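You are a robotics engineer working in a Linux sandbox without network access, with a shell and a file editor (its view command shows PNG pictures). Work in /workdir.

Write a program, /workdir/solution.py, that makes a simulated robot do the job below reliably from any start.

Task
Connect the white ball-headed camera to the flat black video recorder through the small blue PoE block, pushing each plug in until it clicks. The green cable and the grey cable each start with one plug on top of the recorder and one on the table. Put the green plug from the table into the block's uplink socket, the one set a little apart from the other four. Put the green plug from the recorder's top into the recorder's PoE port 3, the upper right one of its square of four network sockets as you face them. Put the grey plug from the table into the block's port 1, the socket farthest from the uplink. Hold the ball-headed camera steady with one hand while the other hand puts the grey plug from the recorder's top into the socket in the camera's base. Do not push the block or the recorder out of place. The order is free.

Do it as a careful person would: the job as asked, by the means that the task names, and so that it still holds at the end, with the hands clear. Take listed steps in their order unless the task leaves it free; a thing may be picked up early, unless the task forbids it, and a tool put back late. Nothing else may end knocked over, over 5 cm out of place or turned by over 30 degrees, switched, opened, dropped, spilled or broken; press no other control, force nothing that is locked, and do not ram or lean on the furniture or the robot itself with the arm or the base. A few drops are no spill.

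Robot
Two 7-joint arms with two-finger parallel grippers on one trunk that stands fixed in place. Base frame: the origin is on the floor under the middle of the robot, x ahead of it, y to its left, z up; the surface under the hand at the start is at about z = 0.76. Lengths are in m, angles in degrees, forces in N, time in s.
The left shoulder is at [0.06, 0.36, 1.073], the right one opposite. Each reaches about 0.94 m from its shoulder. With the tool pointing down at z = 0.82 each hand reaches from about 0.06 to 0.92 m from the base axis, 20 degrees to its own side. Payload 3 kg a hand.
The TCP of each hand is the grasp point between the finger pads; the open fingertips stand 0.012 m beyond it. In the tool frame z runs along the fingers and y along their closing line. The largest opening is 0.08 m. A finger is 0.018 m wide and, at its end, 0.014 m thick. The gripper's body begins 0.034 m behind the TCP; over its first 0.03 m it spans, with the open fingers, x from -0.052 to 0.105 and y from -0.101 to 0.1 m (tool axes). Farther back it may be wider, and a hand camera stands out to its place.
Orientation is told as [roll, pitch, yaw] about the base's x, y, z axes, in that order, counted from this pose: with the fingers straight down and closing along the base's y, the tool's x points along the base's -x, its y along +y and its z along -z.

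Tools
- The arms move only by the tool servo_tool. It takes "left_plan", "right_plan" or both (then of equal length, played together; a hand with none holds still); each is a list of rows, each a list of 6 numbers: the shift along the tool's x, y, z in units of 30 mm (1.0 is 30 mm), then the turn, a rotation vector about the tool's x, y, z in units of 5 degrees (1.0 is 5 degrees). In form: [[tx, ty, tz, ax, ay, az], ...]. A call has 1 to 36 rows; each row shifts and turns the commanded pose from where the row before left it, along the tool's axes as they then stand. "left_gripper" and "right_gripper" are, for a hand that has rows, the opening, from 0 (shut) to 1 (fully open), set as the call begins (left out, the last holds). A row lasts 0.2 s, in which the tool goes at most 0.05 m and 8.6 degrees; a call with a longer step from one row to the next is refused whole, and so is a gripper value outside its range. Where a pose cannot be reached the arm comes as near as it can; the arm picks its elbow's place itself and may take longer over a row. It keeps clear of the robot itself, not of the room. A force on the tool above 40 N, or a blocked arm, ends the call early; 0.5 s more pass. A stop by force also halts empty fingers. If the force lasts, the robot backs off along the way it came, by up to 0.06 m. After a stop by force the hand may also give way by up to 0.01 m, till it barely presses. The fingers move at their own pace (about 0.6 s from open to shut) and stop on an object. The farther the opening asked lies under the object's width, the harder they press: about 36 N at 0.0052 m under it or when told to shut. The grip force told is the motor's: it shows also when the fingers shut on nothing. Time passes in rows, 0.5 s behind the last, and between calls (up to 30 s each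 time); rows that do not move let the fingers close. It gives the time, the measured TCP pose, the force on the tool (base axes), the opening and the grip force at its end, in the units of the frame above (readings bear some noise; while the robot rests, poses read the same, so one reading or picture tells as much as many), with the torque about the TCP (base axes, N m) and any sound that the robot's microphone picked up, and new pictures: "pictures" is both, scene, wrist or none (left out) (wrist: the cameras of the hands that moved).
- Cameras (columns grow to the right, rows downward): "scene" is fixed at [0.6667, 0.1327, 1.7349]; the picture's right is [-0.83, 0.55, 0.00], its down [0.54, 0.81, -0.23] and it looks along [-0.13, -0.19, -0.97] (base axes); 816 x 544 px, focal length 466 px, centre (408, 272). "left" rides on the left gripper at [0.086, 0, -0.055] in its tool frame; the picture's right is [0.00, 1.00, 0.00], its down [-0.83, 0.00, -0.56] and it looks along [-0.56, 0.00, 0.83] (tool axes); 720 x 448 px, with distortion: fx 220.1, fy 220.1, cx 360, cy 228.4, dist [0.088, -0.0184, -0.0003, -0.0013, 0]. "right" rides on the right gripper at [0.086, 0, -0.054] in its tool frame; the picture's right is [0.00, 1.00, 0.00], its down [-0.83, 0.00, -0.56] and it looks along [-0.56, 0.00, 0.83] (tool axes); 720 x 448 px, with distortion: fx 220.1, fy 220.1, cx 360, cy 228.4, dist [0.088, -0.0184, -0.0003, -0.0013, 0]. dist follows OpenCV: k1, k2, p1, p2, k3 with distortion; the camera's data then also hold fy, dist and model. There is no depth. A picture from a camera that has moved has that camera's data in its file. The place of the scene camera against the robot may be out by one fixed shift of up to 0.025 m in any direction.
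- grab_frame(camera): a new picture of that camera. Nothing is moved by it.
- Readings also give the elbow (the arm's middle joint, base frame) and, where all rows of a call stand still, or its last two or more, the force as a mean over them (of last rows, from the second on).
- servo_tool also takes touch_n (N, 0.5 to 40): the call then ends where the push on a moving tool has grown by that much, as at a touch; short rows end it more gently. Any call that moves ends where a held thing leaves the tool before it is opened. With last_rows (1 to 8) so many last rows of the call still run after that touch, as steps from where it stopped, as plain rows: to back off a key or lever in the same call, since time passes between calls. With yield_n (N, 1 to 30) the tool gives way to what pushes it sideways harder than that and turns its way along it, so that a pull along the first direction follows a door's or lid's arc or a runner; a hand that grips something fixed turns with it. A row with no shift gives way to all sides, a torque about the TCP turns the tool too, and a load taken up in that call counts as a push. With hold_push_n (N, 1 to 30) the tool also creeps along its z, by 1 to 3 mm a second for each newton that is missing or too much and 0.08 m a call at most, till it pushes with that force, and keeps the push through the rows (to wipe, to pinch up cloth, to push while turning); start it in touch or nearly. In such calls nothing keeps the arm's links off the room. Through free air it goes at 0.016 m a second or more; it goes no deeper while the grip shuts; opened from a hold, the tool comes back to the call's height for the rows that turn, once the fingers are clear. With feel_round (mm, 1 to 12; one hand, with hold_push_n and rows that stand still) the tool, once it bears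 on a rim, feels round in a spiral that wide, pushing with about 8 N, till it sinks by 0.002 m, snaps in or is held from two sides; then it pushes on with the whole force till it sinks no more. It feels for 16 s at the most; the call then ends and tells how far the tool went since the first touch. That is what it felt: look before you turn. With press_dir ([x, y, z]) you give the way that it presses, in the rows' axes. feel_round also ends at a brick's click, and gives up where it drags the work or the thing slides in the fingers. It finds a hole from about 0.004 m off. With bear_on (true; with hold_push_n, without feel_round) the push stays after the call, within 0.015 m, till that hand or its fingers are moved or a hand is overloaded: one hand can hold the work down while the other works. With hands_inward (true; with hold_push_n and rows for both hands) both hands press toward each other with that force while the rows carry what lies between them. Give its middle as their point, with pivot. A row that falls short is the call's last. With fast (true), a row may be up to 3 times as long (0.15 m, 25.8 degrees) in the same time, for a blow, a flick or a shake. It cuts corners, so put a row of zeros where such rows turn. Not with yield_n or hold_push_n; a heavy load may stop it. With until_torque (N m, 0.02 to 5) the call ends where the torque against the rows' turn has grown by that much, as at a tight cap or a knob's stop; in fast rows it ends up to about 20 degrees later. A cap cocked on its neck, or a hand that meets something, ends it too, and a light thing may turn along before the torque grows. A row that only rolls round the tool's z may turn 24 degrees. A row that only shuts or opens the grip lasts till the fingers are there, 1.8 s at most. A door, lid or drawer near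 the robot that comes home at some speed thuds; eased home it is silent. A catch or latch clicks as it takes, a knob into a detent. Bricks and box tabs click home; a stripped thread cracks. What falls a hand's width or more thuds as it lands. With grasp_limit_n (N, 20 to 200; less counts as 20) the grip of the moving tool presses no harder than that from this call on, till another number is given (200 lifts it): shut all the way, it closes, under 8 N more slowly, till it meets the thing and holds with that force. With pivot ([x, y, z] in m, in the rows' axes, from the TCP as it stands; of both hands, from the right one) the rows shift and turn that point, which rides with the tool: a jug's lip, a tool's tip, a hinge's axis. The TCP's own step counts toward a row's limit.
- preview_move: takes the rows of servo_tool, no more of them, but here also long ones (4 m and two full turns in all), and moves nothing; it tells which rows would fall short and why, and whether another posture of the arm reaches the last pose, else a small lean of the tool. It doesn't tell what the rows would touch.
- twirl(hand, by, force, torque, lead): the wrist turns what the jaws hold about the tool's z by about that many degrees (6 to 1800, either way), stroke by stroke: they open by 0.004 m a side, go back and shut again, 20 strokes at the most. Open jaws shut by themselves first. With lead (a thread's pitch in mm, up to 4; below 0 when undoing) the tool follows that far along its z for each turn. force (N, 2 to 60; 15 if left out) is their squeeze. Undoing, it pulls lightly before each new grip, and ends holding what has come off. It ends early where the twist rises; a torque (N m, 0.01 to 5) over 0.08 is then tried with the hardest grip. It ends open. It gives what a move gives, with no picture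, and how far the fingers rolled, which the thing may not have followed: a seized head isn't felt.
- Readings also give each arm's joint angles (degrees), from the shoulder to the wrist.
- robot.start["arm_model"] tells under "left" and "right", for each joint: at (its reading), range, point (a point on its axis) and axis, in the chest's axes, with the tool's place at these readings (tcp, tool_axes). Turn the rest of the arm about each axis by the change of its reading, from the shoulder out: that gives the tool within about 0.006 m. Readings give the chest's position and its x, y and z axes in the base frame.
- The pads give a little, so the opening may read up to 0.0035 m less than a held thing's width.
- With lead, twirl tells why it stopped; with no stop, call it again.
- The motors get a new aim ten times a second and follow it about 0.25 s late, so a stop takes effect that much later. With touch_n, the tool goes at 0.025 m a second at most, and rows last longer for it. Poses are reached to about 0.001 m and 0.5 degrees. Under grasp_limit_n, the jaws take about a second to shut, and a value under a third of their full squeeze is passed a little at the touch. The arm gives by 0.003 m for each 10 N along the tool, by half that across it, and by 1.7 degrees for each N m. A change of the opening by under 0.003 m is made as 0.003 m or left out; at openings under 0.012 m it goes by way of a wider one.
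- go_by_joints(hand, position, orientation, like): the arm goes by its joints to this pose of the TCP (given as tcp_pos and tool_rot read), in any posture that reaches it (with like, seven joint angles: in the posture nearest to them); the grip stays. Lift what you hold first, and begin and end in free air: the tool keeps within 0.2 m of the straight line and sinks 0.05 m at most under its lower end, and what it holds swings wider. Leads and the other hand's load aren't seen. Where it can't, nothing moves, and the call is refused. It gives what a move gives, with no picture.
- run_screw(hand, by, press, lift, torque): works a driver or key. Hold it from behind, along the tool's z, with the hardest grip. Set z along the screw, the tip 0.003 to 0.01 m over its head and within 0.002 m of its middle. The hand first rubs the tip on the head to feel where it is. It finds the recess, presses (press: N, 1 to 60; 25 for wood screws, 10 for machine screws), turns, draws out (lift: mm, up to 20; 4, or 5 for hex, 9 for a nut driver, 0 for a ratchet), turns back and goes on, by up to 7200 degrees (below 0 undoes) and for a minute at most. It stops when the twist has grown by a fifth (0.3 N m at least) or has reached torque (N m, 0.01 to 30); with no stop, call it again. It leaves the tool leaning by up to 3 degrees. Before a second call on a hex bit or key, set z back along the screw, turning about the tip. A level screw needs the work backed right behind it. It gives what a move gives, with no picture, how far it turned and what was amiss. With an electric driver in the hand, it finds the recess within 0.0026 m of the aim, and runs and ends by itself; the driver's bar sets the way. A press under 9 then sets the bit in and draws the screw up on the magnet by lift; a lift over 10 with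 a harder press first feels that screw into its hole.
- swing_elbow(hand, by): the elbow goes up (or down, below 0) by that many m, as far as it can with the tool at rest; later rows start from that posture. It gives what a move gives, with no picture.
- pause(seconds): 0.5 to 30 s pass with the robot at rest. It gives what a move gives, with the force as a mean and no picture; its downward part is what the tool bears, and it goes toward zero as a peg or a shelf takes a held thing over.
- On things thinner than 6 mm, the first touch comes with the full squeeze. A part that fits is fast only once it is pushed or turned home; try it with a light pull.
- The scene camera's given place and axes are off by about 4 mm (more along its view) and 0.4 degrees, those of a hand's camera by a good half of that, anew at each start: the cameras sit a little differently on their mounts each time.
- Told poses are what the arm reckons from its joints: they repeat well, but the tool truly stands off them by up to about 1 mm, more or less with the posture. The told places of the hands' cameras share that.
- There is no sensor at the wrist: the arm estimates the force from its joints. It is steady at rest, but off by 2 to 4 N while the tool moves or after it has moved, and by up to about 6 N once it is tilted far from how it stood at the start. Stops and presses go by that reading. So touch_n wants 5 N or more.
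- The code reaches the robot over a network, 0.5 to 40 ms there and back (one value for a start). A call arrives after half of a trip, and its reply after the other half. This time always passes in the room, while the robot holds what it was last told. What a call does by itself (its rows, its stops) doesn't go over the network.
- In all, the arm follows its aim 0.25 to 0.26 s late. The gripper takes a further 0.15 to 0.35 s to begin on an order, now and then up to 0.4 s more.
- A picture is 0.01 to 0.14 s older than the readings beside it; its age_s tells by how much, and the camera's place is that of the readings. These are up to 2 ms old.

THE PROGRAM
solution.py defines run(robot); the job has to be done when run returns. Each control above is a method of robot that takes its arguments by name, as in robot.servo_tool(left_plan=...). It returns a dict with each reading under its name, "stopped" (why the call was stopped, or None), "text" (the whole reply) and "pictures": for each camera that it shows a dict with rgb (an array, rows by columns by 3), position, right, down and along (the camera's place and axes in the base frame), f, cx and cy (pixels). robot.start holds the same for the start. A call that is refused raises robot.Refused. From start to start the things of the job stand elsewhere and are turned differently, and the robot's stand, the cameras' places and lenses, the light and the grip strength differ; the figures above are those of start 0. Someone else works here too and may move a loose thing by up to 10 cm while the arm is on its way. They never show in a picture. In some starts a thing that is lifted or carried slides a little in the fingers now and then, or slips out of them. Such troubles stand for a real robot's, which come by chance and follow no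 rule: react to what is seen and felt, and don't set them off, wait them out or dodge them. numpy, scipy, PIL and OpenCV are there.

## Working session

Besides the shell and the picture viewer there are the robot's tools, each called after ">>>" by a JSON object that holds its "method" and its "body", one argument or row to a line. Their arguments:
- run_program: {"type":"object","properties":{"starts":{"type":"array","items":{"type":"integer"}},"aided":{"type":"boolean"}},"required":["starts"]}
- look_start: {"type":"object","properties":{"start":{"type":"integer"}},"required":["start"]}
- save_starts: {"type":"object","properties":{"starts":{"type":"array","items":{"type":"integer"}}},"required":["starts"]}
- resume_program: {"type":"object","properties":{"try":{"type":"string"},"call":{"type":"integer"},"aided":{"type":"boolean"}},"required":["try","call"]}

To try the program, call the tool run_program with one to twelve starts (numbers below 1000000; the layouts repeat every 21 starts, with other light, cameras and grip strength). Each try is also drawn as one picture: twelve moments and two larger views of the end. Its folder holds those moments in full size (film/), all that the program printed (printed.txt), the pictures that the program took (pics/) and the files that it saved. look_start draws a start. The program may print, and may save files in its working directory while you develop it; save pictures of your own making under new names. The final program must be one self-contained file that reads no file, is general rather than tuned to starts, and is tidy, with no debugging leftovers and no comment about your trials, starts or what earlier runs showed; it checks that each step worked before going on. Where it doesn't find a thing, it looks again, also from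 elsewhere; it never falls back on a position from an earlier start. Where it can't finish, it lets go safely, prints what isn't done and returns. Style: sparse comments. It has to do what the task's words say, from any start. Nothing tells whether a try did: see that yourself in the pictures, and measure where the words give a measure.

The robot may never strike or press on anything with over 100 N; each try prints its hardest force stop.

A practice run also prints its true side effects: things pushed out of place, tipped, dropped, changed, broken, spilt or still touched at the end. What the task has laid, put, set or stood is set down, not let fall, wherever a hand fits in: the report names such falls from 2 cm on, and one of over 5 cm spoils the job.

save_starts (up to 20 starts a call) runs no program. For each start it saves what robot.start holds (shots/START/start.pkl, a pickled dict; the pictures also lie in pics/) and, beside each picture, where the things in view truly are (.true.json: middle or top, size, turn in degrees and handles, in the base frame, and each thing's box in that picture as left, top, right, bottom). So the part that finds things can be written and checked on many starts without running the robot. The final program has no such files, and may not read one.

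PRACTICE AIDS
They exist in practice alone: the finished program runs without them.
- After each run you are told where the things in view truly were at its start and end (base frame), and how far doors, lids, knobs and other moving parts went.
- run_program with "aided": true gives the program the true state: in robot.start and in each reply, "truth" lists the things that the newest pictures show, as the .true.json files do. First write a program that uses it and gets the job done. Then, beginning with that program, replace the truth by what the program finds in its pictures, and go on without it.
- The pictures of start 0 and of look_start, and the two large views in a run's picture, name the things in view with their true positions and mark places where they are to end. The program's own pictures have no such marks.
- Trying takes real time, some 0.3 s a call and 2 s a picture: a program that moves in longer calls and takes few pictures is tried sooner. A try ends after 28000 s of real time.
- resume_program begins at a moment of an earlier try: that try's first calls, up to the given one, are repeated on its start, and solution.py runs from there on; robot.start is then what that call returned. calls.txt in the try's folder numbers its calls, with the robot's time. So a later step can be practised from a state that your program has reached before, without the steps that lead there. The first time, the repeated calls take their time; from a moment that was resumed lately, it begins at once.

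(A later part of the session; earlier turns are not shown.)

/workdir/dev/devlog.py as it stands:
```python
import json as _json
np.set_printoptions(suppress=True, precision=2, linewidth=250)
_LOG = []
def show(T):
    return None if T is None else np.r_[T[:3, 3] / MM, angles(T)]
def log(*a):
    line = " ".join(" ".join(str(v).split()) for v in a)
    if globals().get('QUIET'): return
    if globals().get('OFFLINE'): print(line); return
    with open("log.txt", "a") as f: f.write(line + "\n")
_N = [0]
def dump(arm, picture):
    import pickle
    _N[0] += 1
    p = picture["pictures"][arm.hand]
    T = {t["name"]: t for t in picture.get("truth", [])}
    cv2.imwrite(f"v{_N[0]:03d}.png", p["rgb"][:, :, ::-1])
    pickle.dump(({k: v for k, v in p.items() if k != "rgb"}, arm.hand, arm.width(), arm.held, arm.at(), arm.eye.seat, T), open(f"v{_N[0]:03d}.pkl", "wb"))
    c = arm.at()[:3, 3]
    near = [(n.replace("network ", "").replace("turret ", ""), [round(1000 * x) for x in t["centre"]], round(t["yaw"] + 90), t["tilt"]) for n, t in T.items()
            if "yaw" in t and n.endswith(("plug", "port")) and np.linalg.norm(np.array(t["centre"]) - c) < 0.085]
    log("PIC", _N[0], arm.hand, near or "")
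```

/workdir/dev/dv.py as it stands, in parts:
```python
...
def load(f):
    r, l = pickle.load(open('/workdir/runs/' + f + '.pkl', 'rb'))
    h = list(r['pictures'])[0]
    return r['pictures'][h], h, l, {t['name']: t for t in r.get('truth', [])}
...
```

```bash
cd /workdir; cat dev/p7_task.py; cat dev/x2.py; cat dev/dv.py
```

```text
# ---------------------------------------------------------------- the job

SEATED = 13.0
RIDE_HEIGHT = -0.6
SURVEYS = ((0.62, 0.21, 1.0), (0.70, 0.12, 0.98), (0.55, 0.32, 1.0), (0.72, 0.33, 0.95))


def grip_on_boot(lean):
    """The hand's pose in the plug's frame: fingertips just off the table and clear of the socket."""
    s, c = np.sin(np.radians(lean)), np.cos(np.radians(lean))
    return tool(np.array([4.5 - 12 * s - 9 * c, 0, -3.2 + 12 * c + 9 * s]) * MM, 0, lean)


def before(socket, gap, y=0.0, z=0.0):
    """The pose of a plug whose nose is gap mm short of the socket's mouth."""
    return shifted(socket, -(gap + NOSE) * MM, y * MM, (z + RIDE_HEIGHT) * MM)


class Link:
    """One plug and the socket that it belongs in."""

    def __init__(self, words, colour, on_recorder, device, where):
        self.words, self.colour, self.on_recorder, self.device, self.where = words, colour, on_recorder, device, where
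        self.plug, self.done = None, False

    def socket(self):
        return self.device.socket(self.where)


class Job:
    def __init__(self, robot):
        self.rig = Rig(robot)
        self.left, self.right = self.arms = [Arm(self.rig, hand) for hand in HANDS]
        self.block, self.recorder, self.turret = self.devices = Block(), Recorder(), Turret()
        self.links = [
            Link("the green plug from the table in the block's uplink", "green", False, self.block, UPLINK),
            Link("the grey plug from the table in the block's port 1", "grey", False, self.block, BLOCK_PORT_1),
            Link("the green plug from the recorder in its port 3", "green", True, self.recorder, RECORDER_PORT_3),
            Link("the grey plug from the recorder in the camera", "grey", True, self.turret, TURRET_SOCKET)]

    def other(self, arm):
        return self.left if arm is self.right else self.right

    def survey(self, links):
        """Finds the devices and the plugs of these links from above, from further places if need be."""
        for x, y, z in SURVEYS:
            for arm in self.arms:
                arm.travel(tool((x, y * arm.side, z), 0, -8), 0.95, grip=1, rest=2)
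            views = [arm.look() for arm in self.arms]
            found = {device: device.find(views) for device in self.devices}
            if self.recorder.pose is None or self.turret.pose is None:
                continue
            plugs = find_plugs(views, self.recorder)
            if all([self.match(link, plugs) and found[link.device] for link in links]):
                return
        raise Trouble("not everything was found")

    def match(self, link, plugs):
        plugs = [(score, T) for T, score, colour in plugs if colour == link.colour]
        if link.plug is None:
            plugs = [(score, T) for score, T in plugs if self.recorder.under(T) == link.on_recorder]
        else:
            plugs = [(score, T) for score, T in plugs if apart(T, link.plug) < 0.2]
        if plugs:
            link.plug = max(plugs, key=lambda plug: plug[0])[1]
        return bool(plugs)

    def choose(self, link):
        """The hand and the least lean with which both the plug and its socket are in reach."""
        socket = link.socket()
        if link.device is self.turret:
            arms, least = [self.left if -160 < heading(socket) < -40 else self.right], 20
        else:
            arms, least = sorted(self.arms, key=lambda arm: np.linalg.norm(socket[:3, 3] - arm.shoulder)), 14
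        for arm, lean in itertools.product(arms, range(least, 33)):
            if all(arm.reaches(T @ grip_on_boot(lean)) for T in (link.plug, before(socket, -SEATED - 2), before(socket, 25))):
                return arm, lean
        raise Trouble("no hand reaches both the plug and its socket")

    def pick(self, arm, link, lean):
        grip = grip_on_boot(lean)
        arm.travel(raised(link.plug @ grip, 0.05), 0.9, grip=0.5, rest=2)
        view = arm.look()
        plug, score, colour = fit_plug(link.plug, [view], 12, 25)
        log("pick", show(plug), round(score, 2), colour)  #DEV
        if colour != link.colour:
            raise Trouble("the plug is no longer where it was")
        link.plug = plug
        arm.move(raised(plug @ grip, 0.014), pace=0.02, grip=0.4)
        arm.move(plug @ grip, pace=0.005, touch_n=12, rest=1)
        arm.fingers(0)
        if not 0.0105 < arm.width() < 0.0145:
            raise Trouble("the fingers did not close on the plug's boot")
        arm.held = inv(grip)
        arm.look_at_plug(arm.look())

    def carry(self, arm, link):
        goal = before(link.socket(), 30, 0, 38)
        start, height = arm.aim @ arm.held, goal[2, 3]
        for t in np.linspace(0, 1, 12):
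            here = pose(start[:3, 3] * (1 - t) + goal[:3, 3] * t)
            if self.recorder.under(here, 0.02):
                height = max(height, TABLE + RECORDER_HEIGHT + 0.025)
            if apart(here, raised(self.turret.pose, 0.03)) < 0.15 and t < 0.7:
                height = max(height, TABLE + 0.085)
        arm.move(*map(arm.holding, (at_least(start, height), at_least(goal, height), goal)), pace=0.025)

    def hold_turret(self, arm):
        def grip():
            return shifted(self.turret.pose @ tool((0, 0, TurretShape.BALL_HEIGHT * MM), 180, 10), z=-0.007)
        arm.travel(self.beside_turret(arm, grip()), 0.95, grip=1)
        arm.move(raised(grip(), 0.1), raised(grip(), 0.06), rest=2)
        view = arm.look()
        guess, _ = search(self.turret.body, self.turret.pose, [view], 1.0, x=(12, 1.5), y=(12, 1.5))
        T, share = fit(self.turret.body, guess, [view], (3, 3, 0.5, 0, 0, 1))
        log("hold", show(T), round(share, 2))  #DEV
        if share < 0.45:
            raise Trouble("the camera is no longer where it was")
        self.turret.pose = T
        arm.move(raised(grip(), 0.04), pace=0.02)
        arm.move(grip(), pace=0.008, touch_n=12, rest=1)
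        arm.fingers(0)
        if not 0.064 < arm.width() < 0.076:
            raise Trouble("the fingers did not close on the camera's ball")

    def beside_turret(self, arm, T):
        return pose(0.22 * arm.side * EY + 0.03 * self.turret.pose[:3, 0]) @ at_least(T, 0.93)

    def let_go_turret(self, arm):
        arm.fingers(1)
        arm.go(shifted(arm.aim, z=-0.06), pace=0.02)
        arm.go(at_least(arm.aim, 0.93), self.beside_turret(arm, arm.aim))

    def inspect(self, arm, link):
        """Measures the socket from both sides of the held plug."""
        views = []
        for y in (-25, 25):
            arm.move(arm.holding(before(link.socket(), 22, y, 38)), pace=0.02, rest=2)
            views.append(arm.look())
            arm.look_at_plug(views[-1])
        if not link.device.track(views, link.where, 14, 8):
            raise Trouble(f"the {link.device.name} is no longer where it was")
        return views

    def line_up(self, arm, link, views):
        for gap in (14, 7, 3, 3, 3):
            goal = arm.holding(before(link.socket(), gap))
            arm.move(goal, pace=0.008, rest=2)
            view = arm.look()
            arm.look_at_plug(view)
            views.append(view)
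            link.device.track(views, link.where, 2, 0)
            off = place(inv(before(link.socket(), gap)) @ view.hand @ arm.held, NOSE * MM * EX) / MM - NOSE * EX
            log("off", gap, off)  #DEV
            if gap == 3 and np.abs(off[1:]).max() < 0.3:
                break

    def push_home(self, arm, link):
        clicks, socket = self.rig.clicks, link.socket()
        arm.go(arm.holding(before(socket, -3)), pace=0.002, rest=1, touch_n=10)
        view = arm.look()
        arm.look_at_plug(view)
        link.device.track([view], link.where, 5, 4)
        log("moved", show(inv(socket) @ link.socket()))  #DEV
        if place(inv(socket), link.socket()[:3, 3])[0] > 1.8 * MM:
            return False
        for depth in (7, 10, 12, 13, 14, 15, 16, 17):
            arm.go(arm.holding(before(socket, -depth)), pace=0.002, touch_n=15)
            if self.rig.clicks > clicks:
                log("click", depth)  #DEV
                arm.look()  #DEV
                return True
        return False

    def connect(self, link):
        arm, lean = self.choose(link)
        helper = self.other(arm)
        log("connect", link.words, arm.hand, lean)  #DEV
        helper.park()
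        self.pick(arm, link, lean)
        self.carry(arm, link)
        if link.device is self.turret:
            self.hold_turret(helper)
        for _ in range(3):
            self.line_up(arm, link, self.inspect(arm, link))
            link.done = self.push_home(arm, link)
            if link.done:
                break
            arm.move(shifted(arm.aim @ arm.held, -0.025) @ inv(arm.held), pace=0.008)
        arm.held = None
        arm.fingers(0.3)
        if link.device is self.turret:
            self.let_go_turret(helper)
        arm.go(raised(arm.aim, 0.05), pace=0.02)

    def run(self):
        self.survey(self.links)
        for link in self.links:
            self.connect(link)
        for arm in self.arms:
            arm.park()
        for link in self.links:
            print("Done:" if link.done else "NOT done:", link.words)


def run(robot):
    Job(robot).run()
def nose(arm, socket):
    return place(inv(socket) @ arm.at() @ arm.held, NOSE * MM * EX) / MM

def follow(link, view):
    d = link.device
    g, _ = search(d.face, d.pose, [view], 0.5, link.where, x=(5, 1), y=(2, 0.5), yaw=(3, 1))
    T, share = fit(d.face, g, [view], (2, 1, 0.15, 0, 0, 1.5), link.where)
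    return T, share

def run(robot):
    global QUIET
    job = Job(robot); rng = np.random.default_rng(int(robot.start['left_tcp_pos'][0] * 1e4))
    job.survey(job.links)
    for link in job.links[2], job.links[0], job.links[1]:
        arm, lean = job.choose(link); job.other(arm).park()
        job.pick(arm, link, lean); job.carry(arm, link)
        def prepare():
            views = job.inspect(arm, link)
            arm.move(arm.holding(before(link.socket(), 14)), pace=0.01, rest=2)
            views.append(arm.look()); arm.look_at_plug(views[-1]); link.device.track(views, link.where, 2, 0)
        prepare()
        S = link.socket()
        if link.device is job.recorder:
            for k in range(44):
                y, z = (rng.uniform(-1.5, 1.5), rng.uniform(-.3, .3)) if k % 2 else (rng.uniform(-.2, .2), rng.uniform(-2, 2))
                tilt = pose(pitch=rng.uniform(-1, 1))
                QUIET = True
                arm.go(arm.holding(before(S, 1.5, y, z)) @ tilt, pace=0.01, rest=1); a = nose(arm, S); f0 = arm.force()
                arm.go(arm.holding(before(S, -3, y, z)) @ tilt, pace=0.01, rest=1); b = nose(arm, S); f = S[:3, :3].T @ (arm.force() - f0)
                QUIET = False
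                log('PROBE', a, b, f)
                if k % 11 == 10:
                    arm.go(arm.holding(before(S, 5)), pace=0.01, rest=2); v = arm.look(); arm.look_at_plug(v)
                    log('follow', show(inv(S) @ follow(link, v)[0] @ pose(np.array(link.where) * MM)))
                else:
                    QUIET = True; arm.go(arm.holding(before(S, 1.5, y, z)) @ tilt, pace=0.01); QUIET = False
            prepare(); S = link.socket()
        for attempt in range(4):
            trim = np.zeros(2)
            for k in range(8):
                arm.go(arm.holding(before(S, (2.4, 1.7, 1.0)[k % 3], *trim)), pace=0.01, rest=1); a = nose(arm, S)
                log('steer', a)
                if abs(a[1]) < 0.25: break
                trim[0] -= 0.4 * a[1]
            c = job.rig.clicks
            for depth in (3, 5, 7, 9, 11, 12, 13, 14, 15, 16):
                arm.go(arm.holding(before(S, -depth, *trim)), pace=0.01, rest=1)
                v = arm.look(); T, share = follow(link, v); link.device.pose = T
                log('DEPTH', depth, nose(arm, S), 'moved', show(inv(S) @ link.socket()), round(share, 2), 'F', S[:3, :3].T @ arm.force(), job.rig.clicks - c)
                if job.rig.clicks > c or nose(arm, link.socket())[0] < depth - 4: break
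            if job.rig.clicks > c: break
            arm.go(arm.holding(before(S, 15)), pace=0.005); prepare(); S = link.socket()
        arm.held = None; arm.fingers(0.3); arm.go(raised(arm.aim, 0.05), pace=0.02, rest=2); arm.look()
import pickle, json, glob, sys, time
import re
for _f in sorted(glob.glob('/workdir/dev/p[0-9]_*.py')): exec(compile(open(_f).read(), _f, 'exec'))
def toolpose(l, h):
    T = np.eye(4); T[:3, 3] = l[h + '_tcp_pos']; T[:3, :3] = Rotation.from_euler('xyz', l[h + '_tool_rot'], degrees=True).as_matrix() @ DOWN
    return T
def load(f):
    r, l = pickle.load(open('/workdir/runs/' + f + '.pkl', 'rb'))
    h = list(r['pictures'])[0]
    return r['pictures'][h], h, l, {t['name']: t for t in r.get('truth', [])}
def start(s):
    d = pickle.load(open(f'/workdir/shots/{s}/start.pkl', 'rb'))
    T = {}
    for c in ['scene', 'left', 'right']:
        for t in json.load(open(f'/workdir/shots/{s}/pics/000_{c}.true.json'))['things']: T[t['name']] = t
    return d, T
def tpose(t): return pose(t['centre'], t['yaw'] + 90)
def draw(view, items, centre, w, h, s, g=0.8):
    x, y = int(centre[0] - w / 2), int(centre[1] - h / 2)
    M = np.array([[s, 0, -s * x], [0, s, -s * y]], float)
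    im = cv2.warpAffine((255 * (view.rgb[:, :, ::-1] / 255.) ** g).astype(np.uint8), M, (int(w * s), int(h * s)), flags=cv2.INTER_CUBIC)
    for model, T, col in items:
        m, hf, n = in_picture(model.seen(T, view), T, view)
        for a, b in zip(m - hf, m + hf):
            cv2.line(im, tuple(np.round((a - [x, y]) * s * 16).astype(int)), tuple(np.round((b - [x, y]) * s * 16).astype(int)), col, 1, cv2.LINE_AA, 4)
    return np.ascontiguousarray(im[::-1, ::-1])
def sheet(ims, nc, name='a'):
    ims = list(ims)
    while len(ims) % nc: ims.append(0 * ims[0])
    cv2.imwrite(f'/workdir/view/{name}.png', np.vstack([np.hstack(ims[i:i + nc]) for i in range(0, len(ims), nc)]))
def rect(v, T, w, h, res=1e-4, g=0.7, grid=0.005):
    U, V = np.meshgrid((np.arange(round(w / res)) * res - w / 2), (h / 2 - np.arange(round(h / res)) * res))
    uv = v.project(place(T, np.dstack([U, V, 0 * U])))
    im = np.clip(sample(v.rgb, uv, cv2.INTER_CUBIC)[:, :, ::-1], 0, 255)
    im = (255 * (im / 255.) ** g).astype(np.uint8)
    if grid:
        for k in range(-40, 41):
            for j in range(-40, 41):
                cv2.circle(im, (int(round((k * grid + w / 2) / res)), int(round((h / 2 - j * grid) / res))), 1 if k and j else 2, (0, 0, 255) if k and j else (0, 255, 255), -1)
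    return im
np.set_printoptions(suppress=True, precision=2, linewidth=200)
_eyes = {}
def eye(s, h):
    if (s, h) not in _eyes:
        d, _ = start(s); _eyes[s, h] = Eye(d['pictures'][h], toolpose(d, h), d[h + '_width'])
    return _eyes[s, h]
def cv(f):
    """calibrated view, last reading, truth"""
    p, h, l, t = load(f)
    s = int(re.search(r'start(\d+)', f).group(1))
    d, _ = start(s); told = inv(toolpose(d, h)) @ View.told_camera(d['pictures'][h])
    return eye(s, h).view(p, View.told_camera(p) @ inv(told), l[h + '_width']), l, t
FACE=np.eye(4); FACE[:3,:3]=np.array([[0,0,-1],[-1,0,0],[0,1,0]],float)
def bundle(make, par, free, sets, slack, its=4, reach=1.5, quiet=False):
    """sets: list of [T, views]; tunes the named parameters."""
    from scipy.optimize import least_squares
    Ts = [s[0] for s in sets]
    for it in range(its):
        m = make(par); obs = []; Q = []
        for i, (T, views) in enumerate(sets):
            F, sc = fit(m, Ts[i], views, slack); Ts[i] = F
            D = inv(T) @ F; Q.append(np.r_[D[:3, 3] / MM, angles(D), sc])
            for v in views:
                e = m.seen(F, v); idx = [int(np.argmin(np.abs(m.edges - k).sum((1, 2)))) for k in e]
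                tg, n, wt, fr = find_edges(e, F, v, reach)
                obs.append((i, idx, tg, n, wt, v))
        q0 = np.array(Q)[:, [0, 1, 2, 5, 4, 3]]; sl = np.maximum(np.array(slack, float), 1e-3)
        def f(x, full=False):
            p = dict(par); p.update(zip(free, x[:len(free)])); mm = make(p); out = []
            q = x[len(free):].reshape(-1, 6); P = [sets[i][0] @ nudges(q[i])[0] for i in range(len(sets))]
            R = np.full((len(obs), len(mm.edges)), np.nan); W = R.copy()
            for j, (i, idx, tg, n, wt, v) in enumerate(obs):
                r = ((in_picture(mm.edges[idx], P[i], v)[0] - tg) * n).sum(1); out.append(r * np.sqrt(wt) / .25)
                R[j, idx] = np.where(wt > .1, r, np.nan); W[j, idx] = wt
            if full: return R, W
            return np.concatenate(out + [(q / sl).ravel(), (x[:len(free)] - [par[k] for k in free]) / 3])
        r = least_squares(f, np.r_[[par[k] for k in free], q0.ravel()], loss='cauchy', f_scale=1.5, max_nfev=8)
        par = dict(par); par.update({k: round(float(x), 2) for k, x in zip(free, r.x)})
        print({k: par[k] for k in free})
    R, W = f(r.x, True)
    import warnings; warnings.simplefilter('ignore')
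    if not quiet: print(np.array(Q)); print('med', np.nanmedian(R, 0), '\nmad', np.nanmedian(np.abs(R), 0), '\nw', np.nanmean(W, 0))
    return par, Ts
OFFLINE = True
exec(open('/workdir/dev/devlog.py').read())
def rv(run, n):
    """view n of a dev run: view, held, truth"""
    d = glob.glob(f'/workdir/runs/{run}*')[0]
    p, hand, w, held, told, seat, T = pickle.load(open(f'{d}/v{n:03d}.pkl', 'rb'))
    p['rgb'] = cv2.imread(f'{d}/v{n:03d}.png')[:, :, ::-1]
    e = Eye.__new__(Eye); e.seat = seat
    return e.view(p, View.told_camera(p) @ inv(told) if run < '012' else told, w), held, T
```

```bash
cd /workdir; for s in 14 17; do echo == $s; grep -E "^(connect|DEPTH|steer|track|pick|follow)" runs/012_start$s/log.txt | cut -c1-200 | head -90; done
```

```text
== 14
pick [ 693.15 -304.98 811.62 34.87 -0. 0. ] 0.79 green
track recorder [ 617.84 -249.7 790.92 35.23 0.01 0.04] 0.89 2
track recorder [ 617.65 -249.85 791.14 35.21 -0.01 0.07] 0.92 3
follow [-0.04 0.15 -0.06 -0.27 0. -0. ]
follow [ 0.11 0.17 -0.04 -0.16 0. -0. ]
follow [ 0.04 0.42 -0.12 -0.29 0. -0. ]
follow [ 0.32 0.52 -0.13 -0.21 0. -0. ]
track recorder [ 618.32 -249.38 790.83 35.21 0.02 0.12] 0.88 2
track recorder [ 618.25 -249.43 790.88 35.29 0. 0.19] 0.88 3
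steer [-2.27 -0.34 -0.57]
steer [-1.22 -0.24 -0.67]
DEPTH 3 [ 3.23 0.17 -0.97] moved [ 1.85 0.41 -0.02 2.37 -0. -0. ] 0.51 F [-2.49 1.15 0.2 ] 0
DEPTH 5 [ 3.3 0.11 -1.12] moved [-0.44 0.45 0.12 -0.08 -0. -0. ] 0.47 F [-7.32 1.26 0.9 ] 0
DEPTH 7 [ 7.53 0.18 -1.57] moved [-0.61 0.12 0.25 -0.12 -0. -0. ] 0.63 F [-0.29 0.45 -1.5 ] 0
DEPTH 9 [ 9.15 0.25 -1.52] moved [-0.62 0.13 0.38 -0.22 -0. -0. ] 0.55 F [-2.02 -0.79 -2.8 ] 0
DEPTH 11 [10.99 0.42 -1.62] moved [-0.85 0.07 0.44 -0.11 -0. -0. ] 0.55 F [-1.33 1.05 -3.2 ] 0
DEPTH 12 [11.99 0.45 -1.42] moved [-0.67 0.12 0.5 -0.06 -0. -0. ] 0.67 F [-2.11 1.85 -3.01] 0
DEPTH 13 [12.93 0.39 -1.72] moved [-1.07 -0.06 0.47 -0.22 -0. -0. ] 0.67 F [-2.17 0.91 -4.1 ] 0
DEPTH 14 [14.01 0.36 -1.42] moved [-0.61 0.08 0.52 -0.15 -0. -0. ] 0.55 F [-1.91 0.24 -3.7 ] 0
DEPTH 15 [15.46 0.27 -1.32] moved [-0.96 0.03 0.52 -0.19 -0. -0. ] 0.63 F [-0.69 0.23 -2.9 ] 1
pick [721.38 181.14 765.24 0.61 -0. 0. ] 0.82 green
track PoE block [834.27 209.27 774.5 -0.16 -0.07 -0.09] 0.99 2
track PoE block [834.27 209.26 774.45 -0.21 -0.08 -0.02] 0.95 3
steer [-2.71 0.15 -0.79]
DEPTH 3 [ 2.89 0.17 -0.48] moved [ 0.57 -0.03 -0.13 0.24 -0. -0. ] 0.86 F [-1.71 1.39 0.6 ] 0
DEPTH 5 [ 4.59 -0.4 -0.38] moved [ 2.98 -0.51 -0.12 1.56 -0. -0. ] 0.86 F [-3.3 0.59 -0.3 ] 0
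DEPTH 7 [ 6.89 -0.64 -0.58] moved [ 3.77 -0.8 0.11 1.71 -0. -0. ] 0.86 F [-2.4 -0.51 -0.9 ] 0
DEPTH 9 [ 9.39 -0.41 -0.87] moved [ 3.12 -0.85 -0.15 1.65 -0. -0. ] 0.86 F [-2.1 -0.51 0.2 ] 0
DEPTH 11 [11.29 -0.55 -0.97] moved [ 3.24 -0.88 -0.08 1.65 -0. -0. ] 0.86 F [-2.5 -0.61 -0.6 ] 0
DEPTH 12 [11.79 -0.2 -0.87] moved [ 3.61 -0.47 0.01 1.75 -0. -0. ] 0.88 F [-2.09 -1.11 -0.7 ] 0
DEPTH 13 [13.29 -0.59 -0.57] moved [ 4.56 -0.85 0.38 2.11 -0. -0. ] 0.88 F [-3.29 -1.11 -0.7 ] 0
track PoE block [832.03 210.5 774.14 -1.15 -0.13 0.04] 1.0 2
track PoE block [831.84 210.49 774.33 -1.13 -0.18 0.02] 0.98 3
steer [-2.63 -0.16 -0.57]
DEPTH 3 [ 3.16 0.16 -0.45] moved [ 0.48 -0.02 0.14 0.22 -0. -0. ] 0.86 F [-2.3 0.05 -0.71] 0
DEPTH 5 [ 4.97 -0.11 -0.64] moved [-0.23 -0.3 0.07 -0.07 -0. -0. ] 0.87 F [-1.29 -0.43 -1.1 ] 0
DEPTH 7 [ 7.17 -0.16 -0.84] moved [-0.26 -0.21 0.01 -0.11 -0. -0. ] 0.88 F [-1.97 -1.54 -1.11] 0
DEPTH 9 [ 8.46 -0.44 -0.49] moved [ 1.03 -0.5 0.24 0.46 -0. -0. ] 0.88 F [-1.87 -1.14 -1.61] 0
DEPTH 11 [10.67 -1.09 -0.78] moved [ 1.95 -1.47 0.23 1.12 -0. -0. ] 0.86 F [-1.67 -1.43 -1.8 ] 0
DEPTH 12 [11.56 -0.28 -0.88] moved [ 1.56 -0.77 0.33 0.8 -0. -0. ] 0.85 F [-2.57 -1.35 -2.21] 0
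DEPTH 13 [13.06 -0.65 -1.07] moved [ 2.32 -1.15 0.2 1.09 -0. -0. ] 0.85 F [-2.6 0.35 -2.01] 0
DEPTH 14 [13.76 -0.43 -0.67] moved [ 3.02 -0.79 0.53 1.14 -0. -0. ] 0.88 F [-2.78 -0.96 -2.01] 0
DEPTH 15 [15.08 -0.61 -0.91] moved [ 2.96 -1.17 0.34 1.25 -0. -0. ] 0.88 F [-1.99 -0.24 -1.21] 0
DEPTH 16 [15.58 -0.4 -0.71] moved [ 3.66 -0.81 0.46 1.43 -0. -0. ] 0.92 F [-1.97 -1.14 -1.31] 0
track PoE block [832.08 211.1 774.36 -1.29 -0.11 -0.05] 0.99 2
track PoE block [831.94 211.07 774.44 -1.34 -0.15 -0.01] 0.98 3
steer [-2.85 0.03 -0.02]
DEPTH 3 [ 2.64 -0.24 -0.56] moved [ 0.9 0.26 0.02 0.47 -0. 0. ] 0.9 F [-1.42 0.77 0.7 ] 0
DEPTH 5 [ 4.94 0.01 -0.45] moved [ 1.05 -0.21 0.14 0.57 -0. -0. ] 0.86 F [-3.71 0.51 -0.41] 0
DEPTH 7 [ 7.25 -0.53 -0.54] moved [ 1.71 -0.86 0.15 1.06 -0. -0. ] 0.86 F [-1.38 -0.93 1.2 ] 0
DEPTH 9 [ 9.15 -0.59 -0.54] moved [ 1.64 -0.96 0.24 0.95 -0. -0. ] 0.86 F [-1.55 -2.24 -0.6 ] 0
DEPTH 11 [11.05 -0.44 -1.03] moved [ 0.91 -0.84 0.2 0.62 -0. -0. ] 0.87 F [ 0.22 -0.69 -1.1 ] 0
DEPTH 12 [11.75 -0.43 -0.83] moved [ 1.43 -0.75 0.37 0.78 -0. -0. ] 0.88 F [-0.49 -0.41 -0.9 ] 0
DEPTH 13 [12.95 -0.6 -0.23] moved [ 2.35 -0.87 0.91 1.1 -0. 0. ] 0.88 F [-1.58 -0.84 -0.9 ] 0
DEPTH 14 [13.55 -0.18 -0.53] moved [ 1.76 -0.73 0.82 0.89 -0. 0. ] 0.88 F [-2.46 -1.76 -0.81] 0
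DEPTH 15 [14.85 -0.55 -0.42] moved [ 2.46 -1.01 0.83 1.1 -0. 0. ] 0.92 F [-1.8 0.16 -1.2 ] 0
DEPTH 16 [15.65 -0.14 -0.92] moved [ 2.59 -0.72 0.43 1.13 -0. -0. ] 0.92 F [-1.88 -0.84 -0.9 ] 0
track PoE block [829.04 211.6 774.21 -2.46 -0.14 -0.01] 1.0 2
track PoE block [828.82 211.58 774.4 -2.43 -0.19 0.02] 0.98 3
steer [-2.81 -0.2 -0.5 ]
DEPTH 3 [ 2.96 0.29 -0.54] moved [ 0.68 0.19 -0.03 0.32 -0. -0. ] 0.86 F [-1.71 0.23 -1.31] 0
DEPTH 5 [ 5.01 -0.32 -0.68] moved [ 0.82 0. -0.1 0.49 -0. -0. ] 0.86 F [-1.05 1.26 -1.2 ] 0
DEPTH 7 [ 6.82 -0.6 -0.77] moved [ 1.07 -0.2 -0.15 0.45 -0. -0. ] 0.86 F [-0.74 1.07 -0.6 ] 0
DEPTH 9 [ 9.29 -0.39 -0.71] moved [ 1.49 -0.75 0.02 0.79 -0. -0. ] 0.88 F [-1.84 -1.28 -2.61] 0
DEPTH 11 [11.4 -0.4 -1.11] moved [ 1.07 -0.85 0.03 0.49 -0. -0. ] 0.88 F [-1.17 -0.65 -2.3 ] 0
DEPTH 12 [11.5 -0.5 -0.91] moved [ 1.44 -0.83 0.15 0.65 -0. -0. ] 0.88 F [-0.67 -0.43 -2.6 ] 0
DEPTH 13 [12.6 -0.35 -1.2 ] moved [ 1.84 -0.83 -0.03 0.92 -0. -0. ] 0.88 F [-2.65 -1.11 -1.51] 0
DEPTH 14 [14. -0.39 -0.2 ] moved [ 4.07 -0.37 0.62 1.72 -0. -0. ] 0.88 F [-2.79 -0.22 -2.31] 0
track PoE block [826.4 212.55 774.71 -3.61 -0.14 -0.17] 1.0 2
track PoE block [826.23 212.51 774.78 -3.69 -0.16 -0.09] 0.97 3
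pick [689.32 290.68 765.63 0.05 0. 0. ] 0.87 grey
track PoE block [832.02 302.76 774.68 -3.36 -0.04 0.06] 0.98 2
track PoE block [832.2 302.72 774.54 -3.44 -0.04 0. ] 0.95 3
steer [-2.61 0.19 -0.44]
DEPTH 3 [ 2.8 -0.18 -0.59] moved [ 0.2 0.12 -0. -0.09 -0. -0. ] 0.86 F [-2.4 -0.04 1.2 ] 0
DEPTH 5 [ 5.33 -0.23 -0.53] moved [-0.26 0.25 -0.05 0.14 -0. 0. ] 0.93 F [-1.46 -0.79 0.9 ] 0
DEPTH 7 [ 7.41 -0.2 -0.88] moved [ 0.08 0.19 -0.01 0.03 -0. 0. ] 0.91 F [-1.55 -0.89 -0.9 ] 0
DEPTH 9 [ 9.09 0.2 -0.98] moved [ 1.08 0.66 -0.04 -0.69 -0. 0. ] 0.91 F [-2.81 0.03 -1.1 ] 0
DEPTH 11 [11.18 0.32 -0.98] moved [ 2.76 0.73 -0.05 -1.17 -0. 0. ] 0.89 F [-2.33 0.46 -1.2 ] 0
DEPTH 12 [11.71 -0.15 -0.48] moved [ 3.59 0.12 0.35 -1.29 -0. -0. ] 0.89 F [-2.25 0.77 -2.4 ] 0
DEPTH 13 [12.93 -0.37 -0.88] moved [ 3.39 0.17 0.12 -1.15 -0. -0. ] 0.85 F [-2.44 0.65 -2.2 ] 0
DEPTH 14 [14.41 -0.08 -0.58] moved [ 5.13 0.33 0.33 -1.84 -0. -0. ] 0.85 F [-2.35 0.76 -2.8 ] 0
track PoE block [836.47 302.02 774.46 -4.83 -0.04 -0.07] 0.97 2
track PoE block [836.62 301.96 774.33 -4.96 -0.05 -0.15] 0.95 3
steer [-2.17 -0.1 -0.19]
DEPTH 3 [ 3.06 -0.15 -0.19] moved [-0.89 0.35 -0.03 0.22 -0. 0. ] 0.85 F [-1.12 0.21 -1. ] 0
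DEPTH 5 [ 5.46 -0.14 -0.38] moved [-0.37 0.25 0.04 0.14 -0. 0. ] 0.93 F [-1.5 -0.03 -0.6 ] 0
DEPTH 7 [ 6.87 -0.12 -0.78] moved [-0.34 0.27 -0.08 0.1 -0. 0. ] 0.91 F [-0.39 -0.13 -0.8 ] 0
DEPTH 9 [ 8.65 0.13 -0.78] moved [ 0.11 0.43 -0.07 -0.06 -0. 0. ] 0.84 F [-2.47 -0.41 -0.7 ] 0
DEPTH 11 [11.38 -0.08 -0.18] moved [ 0.67 -0.23 0.28 0.03 -0. -0. ] 0.86 F [-1.07 1.92 -2.3 ] 1
== 17
pick [ 694.23 -303.97 811.89 35.03 -0. 0. ] 0.8 green
track recorder [ 618.75 -248.97 791.27 34.93 -0.03 0.02] 0.95 2
track recorder [ 618.29 -249.32 791.71 34.9 0.02 0. ] 0.96 3
follow [ 0.11 0.59 -0.06 0.01 0. -0. ]
follow [-0.08 0.42 0.01 -0.09 0. -0. ]
follow [-0.06 0.5 -0.05 -0.05 0. -0. ]
follow [ 0.01 0.53 0.06 -0.11 -0. -0. ]
track recorder [ 618.55 -248.96 791.43 35.05 0.03 0.05] 0.9 2
track recorder [ 618.39 -249.09 791.56 35.08 0.01 0.1 ] 0.9 3
steer [-1.9 0.13 -0.67]
DEPTH 3 [ 3. 0.35 -0.62] moved [ 0. 0.65 0.09 -0.13 -0. -0. ] 0.59 F [ 0.79 -0.44 -1.6 ] 0
DEPTH 5 [ 4.08 -0.18 -0.97] moved [ 1.94 2.35 0.17 -2.22 -0. -0. ] 0.43 F [-2.14 1.13 -0. ] 0
DEPTH 7 [ 4.21 -0.18 -1.42] moved [-0.5 0.3 0.27 -0.04 -0. -0. ] 0.55 F [-9.08 1.86 1.9 ] 0
DEPTH 9 [ 9.08 0.7 -1.72] moved [-0.01 0.5 0.34 0.06 -0. -0. ] 0.55 F [-1.73 -1.6 -3.1 ] 0
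DEPTH 11 [11.53 0.33 -1.97] moved [-0.5 0.22 0.39 -0.09 -0. -0. ] 0.63 F [-0.93 0.77 -3.4 ] 0
DEPTH 12 [12.35 -0.24 -1.87] moved [-0.26 0.12 0.41 -0.07 -0. -0. ] 0.59 F [-1.85 1.54 -3. ] 0
DEPTH 13 [13.58 0.12 -1.97] moved [-0.53 0.33 0.4 -0.15 -0. -0. ] 0.59 F [-1.26 0.64 -2.6 ] 0
DEPTH 14 [13.52 0.03 -1.97] moved [-0.64 0.26 0.4 -0.18 -0. -0. ] 0.59 F [-0.84 0.71 -2.5 ] 0
DEPTH 15 [14.96 -0. -1.87] moved [-0.39 0.11 0.47 -0.14 -0. -0. ] 0.55 F [-1.48 -0.55 -3. ] 0
DEPTH 16 [16.31 0.07 -1.62] moved [-0.72 0.02 0.41 -0.12 -0. -0. ] 0.63 F [-0.53 -0.24 -2.5 ] 1
pick [719.71 180.56 765.45 0.91 0. 0. ] 0.86 green
track PoE block [834.11 208.73 773.95 -0.27 -0.05 -0.08] 0.95 2
track PoE block [834.35 208.79 773.8 -0.18 -0.06 -0.05] 0.94 3
steer [-2.78 0.28 -0.48]
steer [-1.7 0.29 -0.53]
steer [-0.98 0.49 -0.78]
steer [-2.88 0.28 -0.48]
steer [-2.1 0.28 -0.93]
steer [-0.78 -0.61 -0.78]
steer [-2.88 0.48 -0.88]
steer [-1.69 -0.81 -1.13]
DEPTH 3 [ 3.22 0. -0.87] moved [ 0.54 -0.34 -0.1 0.34 0. -0. ] 0.85 F [-0.01 1.5 0.5 ] 0
DEPTH 5 [ 4.82 0.21 -0.77] moved [ 0.88 -0.13 0. 0.54 -0. -0. ] 0.85 F [ 0.6 0.5 -0.5] 0
DEPTH 7 [ 7.02 0.11 -0.67] moved [ 0.86 -0.33 0.1 0.51 -0. -0. ] 0.84 F [ 0.8 -0.6 -0.6] 0
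DEPTH 9 [ 8.7 0.22 -0.82] moved [ 0.91 -0.16 0.24 0.56 -0. -0. ] 0.86 F [ 1.11 -1.8 -1. ] 0
DEPTH 11 [10.4 0.32 -1.02] moved [ 0.45 -0.14 0.27 0.46 -0. -0. ] 0.88 F [-0.59 -1.7 -1.6 ] 0
DEPTH 12 [11.5 0.23 -1.12] moved [-0.04 -0.4 0.25 0.14 -0. -0. ] 0.9 F [-0.7 -0.8 -1.2] 0
DEPTH 13 [12.5 0.13 -1.22] moved [ 0.37 -0.45 0.2 0.33 -0. -0. ] 0.9 F [-0.79 -1.3 -1. ] 0
DEPTH 14 [13.68 -0.17 -0.67] moved [ 0.37 -0.37 0.25 -0.14 -0. -0. ] 0.9 F [-0.19 -2.5 -0.7 ] 1
pick [689.35 290.15 764.48 0.01 0. 0. ] 0.89 grey
track PoE block [835.13 298.72 773.9 0.1 -0.04 0.08] 0.87 2
track PoE block [835.15 298.71 773.86 0.13 -0.04 0.07] 0.86 3
steer [-2.76 0.74 -0.92]
steer [-1.66 -0.16 -1.02]
DEPTH 3 [ 2.54 0.43 -0.72] moved [-0.81 0.34 0.12 0.21 -0. -0. ] 0.71 F [-1.7 -1.6 -0.8] 0
DEPTH 5 [ 4.84 -0.47 -0.61] moved [-0.79 0.06 0.28 0.32 -0. -0. ] 0.73 F [-0.8 -1. -1.2] 0
DEPTH 7 [ 6.74 -0.18 -1.01] moved [-1.13 0.31 0.19 0.5 -0. -0. ] 0.77 F [-1. -1.1 -1.8] 0
DEPTH 9 [ 8.64 0.12 -1.31] moved [-0.23 0.29 0.12 -0.03 -0. 0. ] 0.76 F [-2.5 -2. -1. ] 0
DEPTH 11 [10.74 0.46 -1.11] moved [ 1.44 0.89 0.21 -0.89 -0. -0. ] 0.74 F [-1.9 1.2 -1.8] 0
DEPTH 12 [11.54 -0.19 -1.41] moved [ 0.78 0.55 -0. -0.41 -0. 0. ] 0.72 F [-0.4 1.2 -2.8] 0
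DEPTH 13 [12.54 0.01 -1.21] moved [ 1.74 0.46 0.14 -0.69 -0. -0. ] 0.72 F [-0.3 0.5 -1.9] 0
DEPTH 14 [13.24 0.31 -1.01] moved [ 2.48 0.69 0.22 -1.2 -0. -0. ] 0.73 F [-0.9 0.3 -2.7] 0
DEPTH 15 [14.34 0.7 -1.11] moved [ 2.33 1.33 0.28 -1.23 -0. -0. ] 0.73 F [-1.2 -0.2 -2.4] 0
DEPTH 16 [15.28 -0.35 -1.01] moved [ 2.34 -0.29 0.37 -0.04 -0. -0. ] 0.75 F [-1.7 0.3 -1.7] 1
```

View /workdir/start0/pics/000_scene.png

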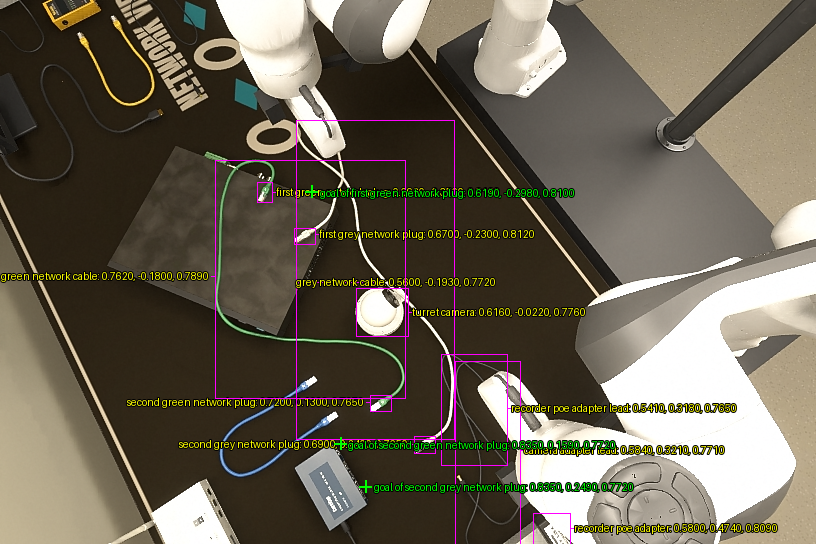

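```bash
cd /workdir; ls runs/012_start0 | grep -v '^v0' ; grep -E "^(connect|DEPTH|steer|track|pick|follow)" runs/012_start0/log.txt | cut -c1-200 | head -40; head -c 1500 runs/012_start0/calls.txt; echo; grep -n -i "snap\|heard" runs/012_start*/calls.txt runs/012_start*/log.txt | cut -c1-260 | head -20
```

```text
calls.txt
film
film.png
log.txt
pics
printed.txt
solution.py
pick [ 694.13 -355.31 812.19 34.96 0. -0. ] 0.77 green
track recorder [ 619.13 -299.47 791.25 34.74 -0.11 -0.02] 0.87 2
track recorder [ 618.72 -299.85 791.61 34.69 -0.12 0.02] 0.85 3
follow [-0.76 3.91 0.04 0.24 0. 0. ]
follow [-0.64 0.5 0.03 0.35 -0. -0. ]
follow [-0.36 3.48 0.01 0.52 0. 0. ]
follow [-0.62 1. -0. 0.18 -0. -0. ]
track recorder [ 618.51 -299.87 791.75 34.39 -0.15 0.03] 0.9 2
track recorder [ 618.59 -299.79 791.65 34.4 -0.17 0.02] 0.89 3
steer [-2.26 -0.32 -0.77]
steer [-1.86 -0.08 -0.87]
DEPTH 3 [ 2.85 -0.27 -0.96] moved [ 2.67 -2.09 0.01 -2.18 -0. -0. ] 0.27 F [-3.82 0.07 -1.31] 0
DEPTH 5 [ 5.1 -0.02 -0.95] moved [-0.14 -4.1 0.05 0.5 -0. -0. ] 0.43 F [-1.07 0.73 -0.9 ] 0
DEPTH 7 [ 7.44 -0.27 -0.99] moved [-0.04 -5.83 -0.03 0.5 -0. -0. ] 0.43 F [-2.79 0.34 -1.51] 0
DEPTH 9 [ 8.9 -0.01 -1.34] moved [-0.44 -5.42 -0.1 0.43 0. -0. ] 0.43 F [-1.84 -0.92 -1.41] 0
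DEPTH 11 [10.9 0.08 -1.13] moved [-0.13 -5.48 -0.09 0.49 0. -0. ] 0.39 F [-2.81 -0.74 -1.01] 0
DEPTH 12 [11.39 0.49 -1.08] moved [-0.23 -7.68 -0.06 0.45 0. -0. ] 0.43 F [-3.75 -1.06 -3.01] 0
DEPTH 13 [12.76 0.22 -1.13] moved [-0.23 -6.98 -0.08 0.42 0. -0. ] 0.43 F [-3.68 0.82 -0.91] 0
DEPTH 14 [13.6 -0.13 -0.77] moved [ 0.44 -6.52 -0.01 0.61 -0. -0. ] 0.39 F [-4.75 1.56 -0.22] 0
DEPTH 15 [14.15 -0.07 -0.67] moved [ 0.29 -4.04 0.07 0.5 -0. -0. ] 0.51 F [-4.19 -0.28 -0.91] 0
DEPTH 16 [15.04 -0.15 -0.67] moved [ 0.11 -4.27 0.04 0.45 -0. -0. ] 0.55 F [-4.35 0.55 0.09] 0
track recorder [ 631.7 -314.24 792.57 36.34 -0.01 0.03] 0.33 2
1 2.8 s servo_tool
2 5.1 s servo_tool
3 5.1 s grab_frame
4 5.2 s grab_frame
5 13.9 s servo_tool
6 17.5 s servo_tool
7 17.5 s grab_frame
8 18.8 s servo_tool
9 20.5 s servo_tool
10 22.5 s servo_tool
11 22.5 s grab_frame
12 25.3 s servo_tool
13 26.8 s servo_tool
14 26.8 s grab_frame
15 28.6 s servo_tool
16 28.6 s grab_frame
17 31.4 s servo_tool
18 31.4 s grab_frame
19 32.7 s servo_tool
20 33.6 s servo_tool
21 34.3 s servo_tool
22 35.2 s servo_tool
23 36.2 s servo_tool
24 36.9 s servo_tool
25 37.8 s servo_tool
26 38.8 s servo_tool
27 39.5 s servo_tool
28 40.4 s servo_tool
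29 41.3 s servo_tool
30 42.1 s servo_tool
31 43.0 s servo_tool
32 43.9 s servo_tool
33 44.6 s servo_tool
34 45.6 s servo_tool
35 46.5 s servo_tool
36 47.2 s servo_tool
37 48.1 s servo_tool
38 49.1 s servo_tool
39 49.8 s servo_tool
40 50.7 s servo_tool
41 51.7 s servo_tool
42 52.4 s servo_tool
43 53.3 s servo_tool
44 54.2 s servo_tool
45 55.0 s servo_tool
46 55.9 s servo_tool
47 56.8 s servo_tool
48 57.5 s servo_tool
49 58.5 s servo_tool
50 59.4 s servo_tool
51 60.7 s servo_tool
52 60.7 s grab_frame
53 61.8 s servo_tool
54 62.7 s servo_tool
55 63.4 s servo_tool
56 64.3 s servo_tool
57 65.2 s servo_tool
58 66.0 s servo_tool
59 66.9 s servo_tool
60 67.8 s servo_tool
61 68.6 s servo_tool
62 69.5 s servo_tool
63 70.4 s servo_tool
64 71.2 s servo_tool
65 72.1 s servo_tool
66 73.0 s servo_tool
67 73.7 s servo_tool
68 74.7 s servo_tool
69 75.6 s servo_tool
70 76.3 s servo_tool
71 77.2 s servo_tool
72 78.2 s servo_tool
7
runs/012_start0/log.txt:154:go right 169.9 [ 582.02 -324.75 800.63 34.37 12.87 0.02] err [5.18 1.45 1.47] 1.1 F [14.8 6.2 -1.4] 0.0123  snap  
runs/012_start14/log.txt:142:go right 169.0 [ 606.63 -257.44 800.66 35.23 11.51 0.19] err [ 0.27 0.44 -0.66] 0.2 F [-0.7 -0.2 -2.9] 0.0125  snap  
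runs/012_start14/log.txt:406:go left 319.8 [818.1 303.55 784.45 -4.95 14.06 -0.15] err [ 0.3 -0.25 0.25] 0.4 F [-0.9 2. -2.3] 0.0125  snap  
runs/012_start17/log.txt:144:go right 163.0 [ 607.71 -256.52 800.62 35.06 11.8 0.1 ] err [ 0.19 0.32 -0.92] 0.3 F [-0.3 -0.5 -2.5] 0.0125  snap  
runs/012_start17/log.txt:208:go left 203.9 [818.92 208.66 783.88 -0.16 12.77 -0.05] err [-0.32 0.04 -0.08] 0.2 F [-0.2 -2.5 -0.7] 0.0125  snap  
runs/012_start17/log.txt:266:go left 238.0 [821.57 298.38 783.94 0.11 13.93 0.07] err [-0.77 0.02 -0.54] 0.3 F [-1.7 0.3 -1.7] 0.0125  snap  
runs/012_start8/log.txt:218:go right 200.9 [ 607.27 -306.97 800.16 34.93 11.73 0.1 ] err [ 0.23 0.57 -0.46] 0.3 F [-2.1 -0.7 -2.8] 0.0126  snap  
runs/012_start8/log.txt:376:go left 285.7 [821.28 160.74 784.65 -0.31 12.19 0.11] err [ 0.02 -0.04 -0.05] 0.4 F [-0.1 -0.1 0.7] 0.0125  snap  
runs/012_start8/log.txt:420:go left 315.3 [818.92 250.24 784.42 0.48 13.9 0.06] err [-0.22 0.16 0.08] 0.2 F [-0.1 -1. 1.7] 0.0125  snap  
```

```bash
cd /workdir; python3 - <<'EOF'
import pickle,glob
f=sorted(glob.glob('runs/00[4-7]_start14/*.pkl'))
print(len(f), f[:3])
r,l=pickle.load(open(f[3],'rb'))
print(r.keys()); print(r['text'][:1500]); print(l.keys()); print(l['text'][:2500])
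EOF
```

```text
51 ['runs/004_start14/a1.pkl', 'runs/004_start14/a2.pkl', 'runs/004_start14/a3.pkl']
dict_keys(['stopped', 'text', 'taken', 'truth', 'pictures'])
taken
dict_keys(['stopped', 'text', 't', 'left_tcp_pos', 'left_tool_rot', 'left_force', 'left_mean force', 'left_moment', 'left_width', 'left_grasp_force', 'left_joint angles', 'left_elbow', 'right_tcp_pos', 'right_tool_rot', 'right_force', 'right_mean force', 'right_moment', 'right_width', 'right_grasp_force', 'right_joint angles', 'right_elbow', "left joints allow a turn about the tool's z of", 'chest position', 'chest axes', 'truth', 'pictures'])
t: 9.3
left_tcp_pos: [0.8037, 0.2087, 0.7828]
left_tool_rot: [0.0, -0.2, -0.1]
left_force: [-0.8, 0.4, -0.3]
left_mean force: [-0.67, 0.59, 0.14]
left_moment: [0.06, -0.1, -0.16]
left_width: 0.0125
left_grasp_force: 33.5
left_joint angles: [8.4, 60.4, 4.7, 67.2, -5.1, 52.3, 13.8]
left_elbow: [0.371, 0.3069, 1.1578]
right_tcp_pos: [0.5615, -0.2184, 1.1215]
right_tool_rot: [0.0, 0.0, -0.1]
right_force: [-0.4, 0.4, -0.9]
right_mean force: [-0.35, 0.29, -0.89]
right_moment: [-0.06, -0.14, 0.0]
right_width: 0.08
right_grasp_force: 0.0
right_joint angles: [9.8, -6.5, 5.7, 118.5, 0.7, 67.9, 15.3]
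right_elbow: [0.1039, -0.3439, 1.3961]
left joints allow a turn about the tool's z of: [240.0, -120.0]
chest position: [-0.0, -0.0001, 1.073]
chest axes: [[1.0, 0.0, 0.0], [0.0, 1.0, 0.0], [0.0, 0.0, 1.0]]
```

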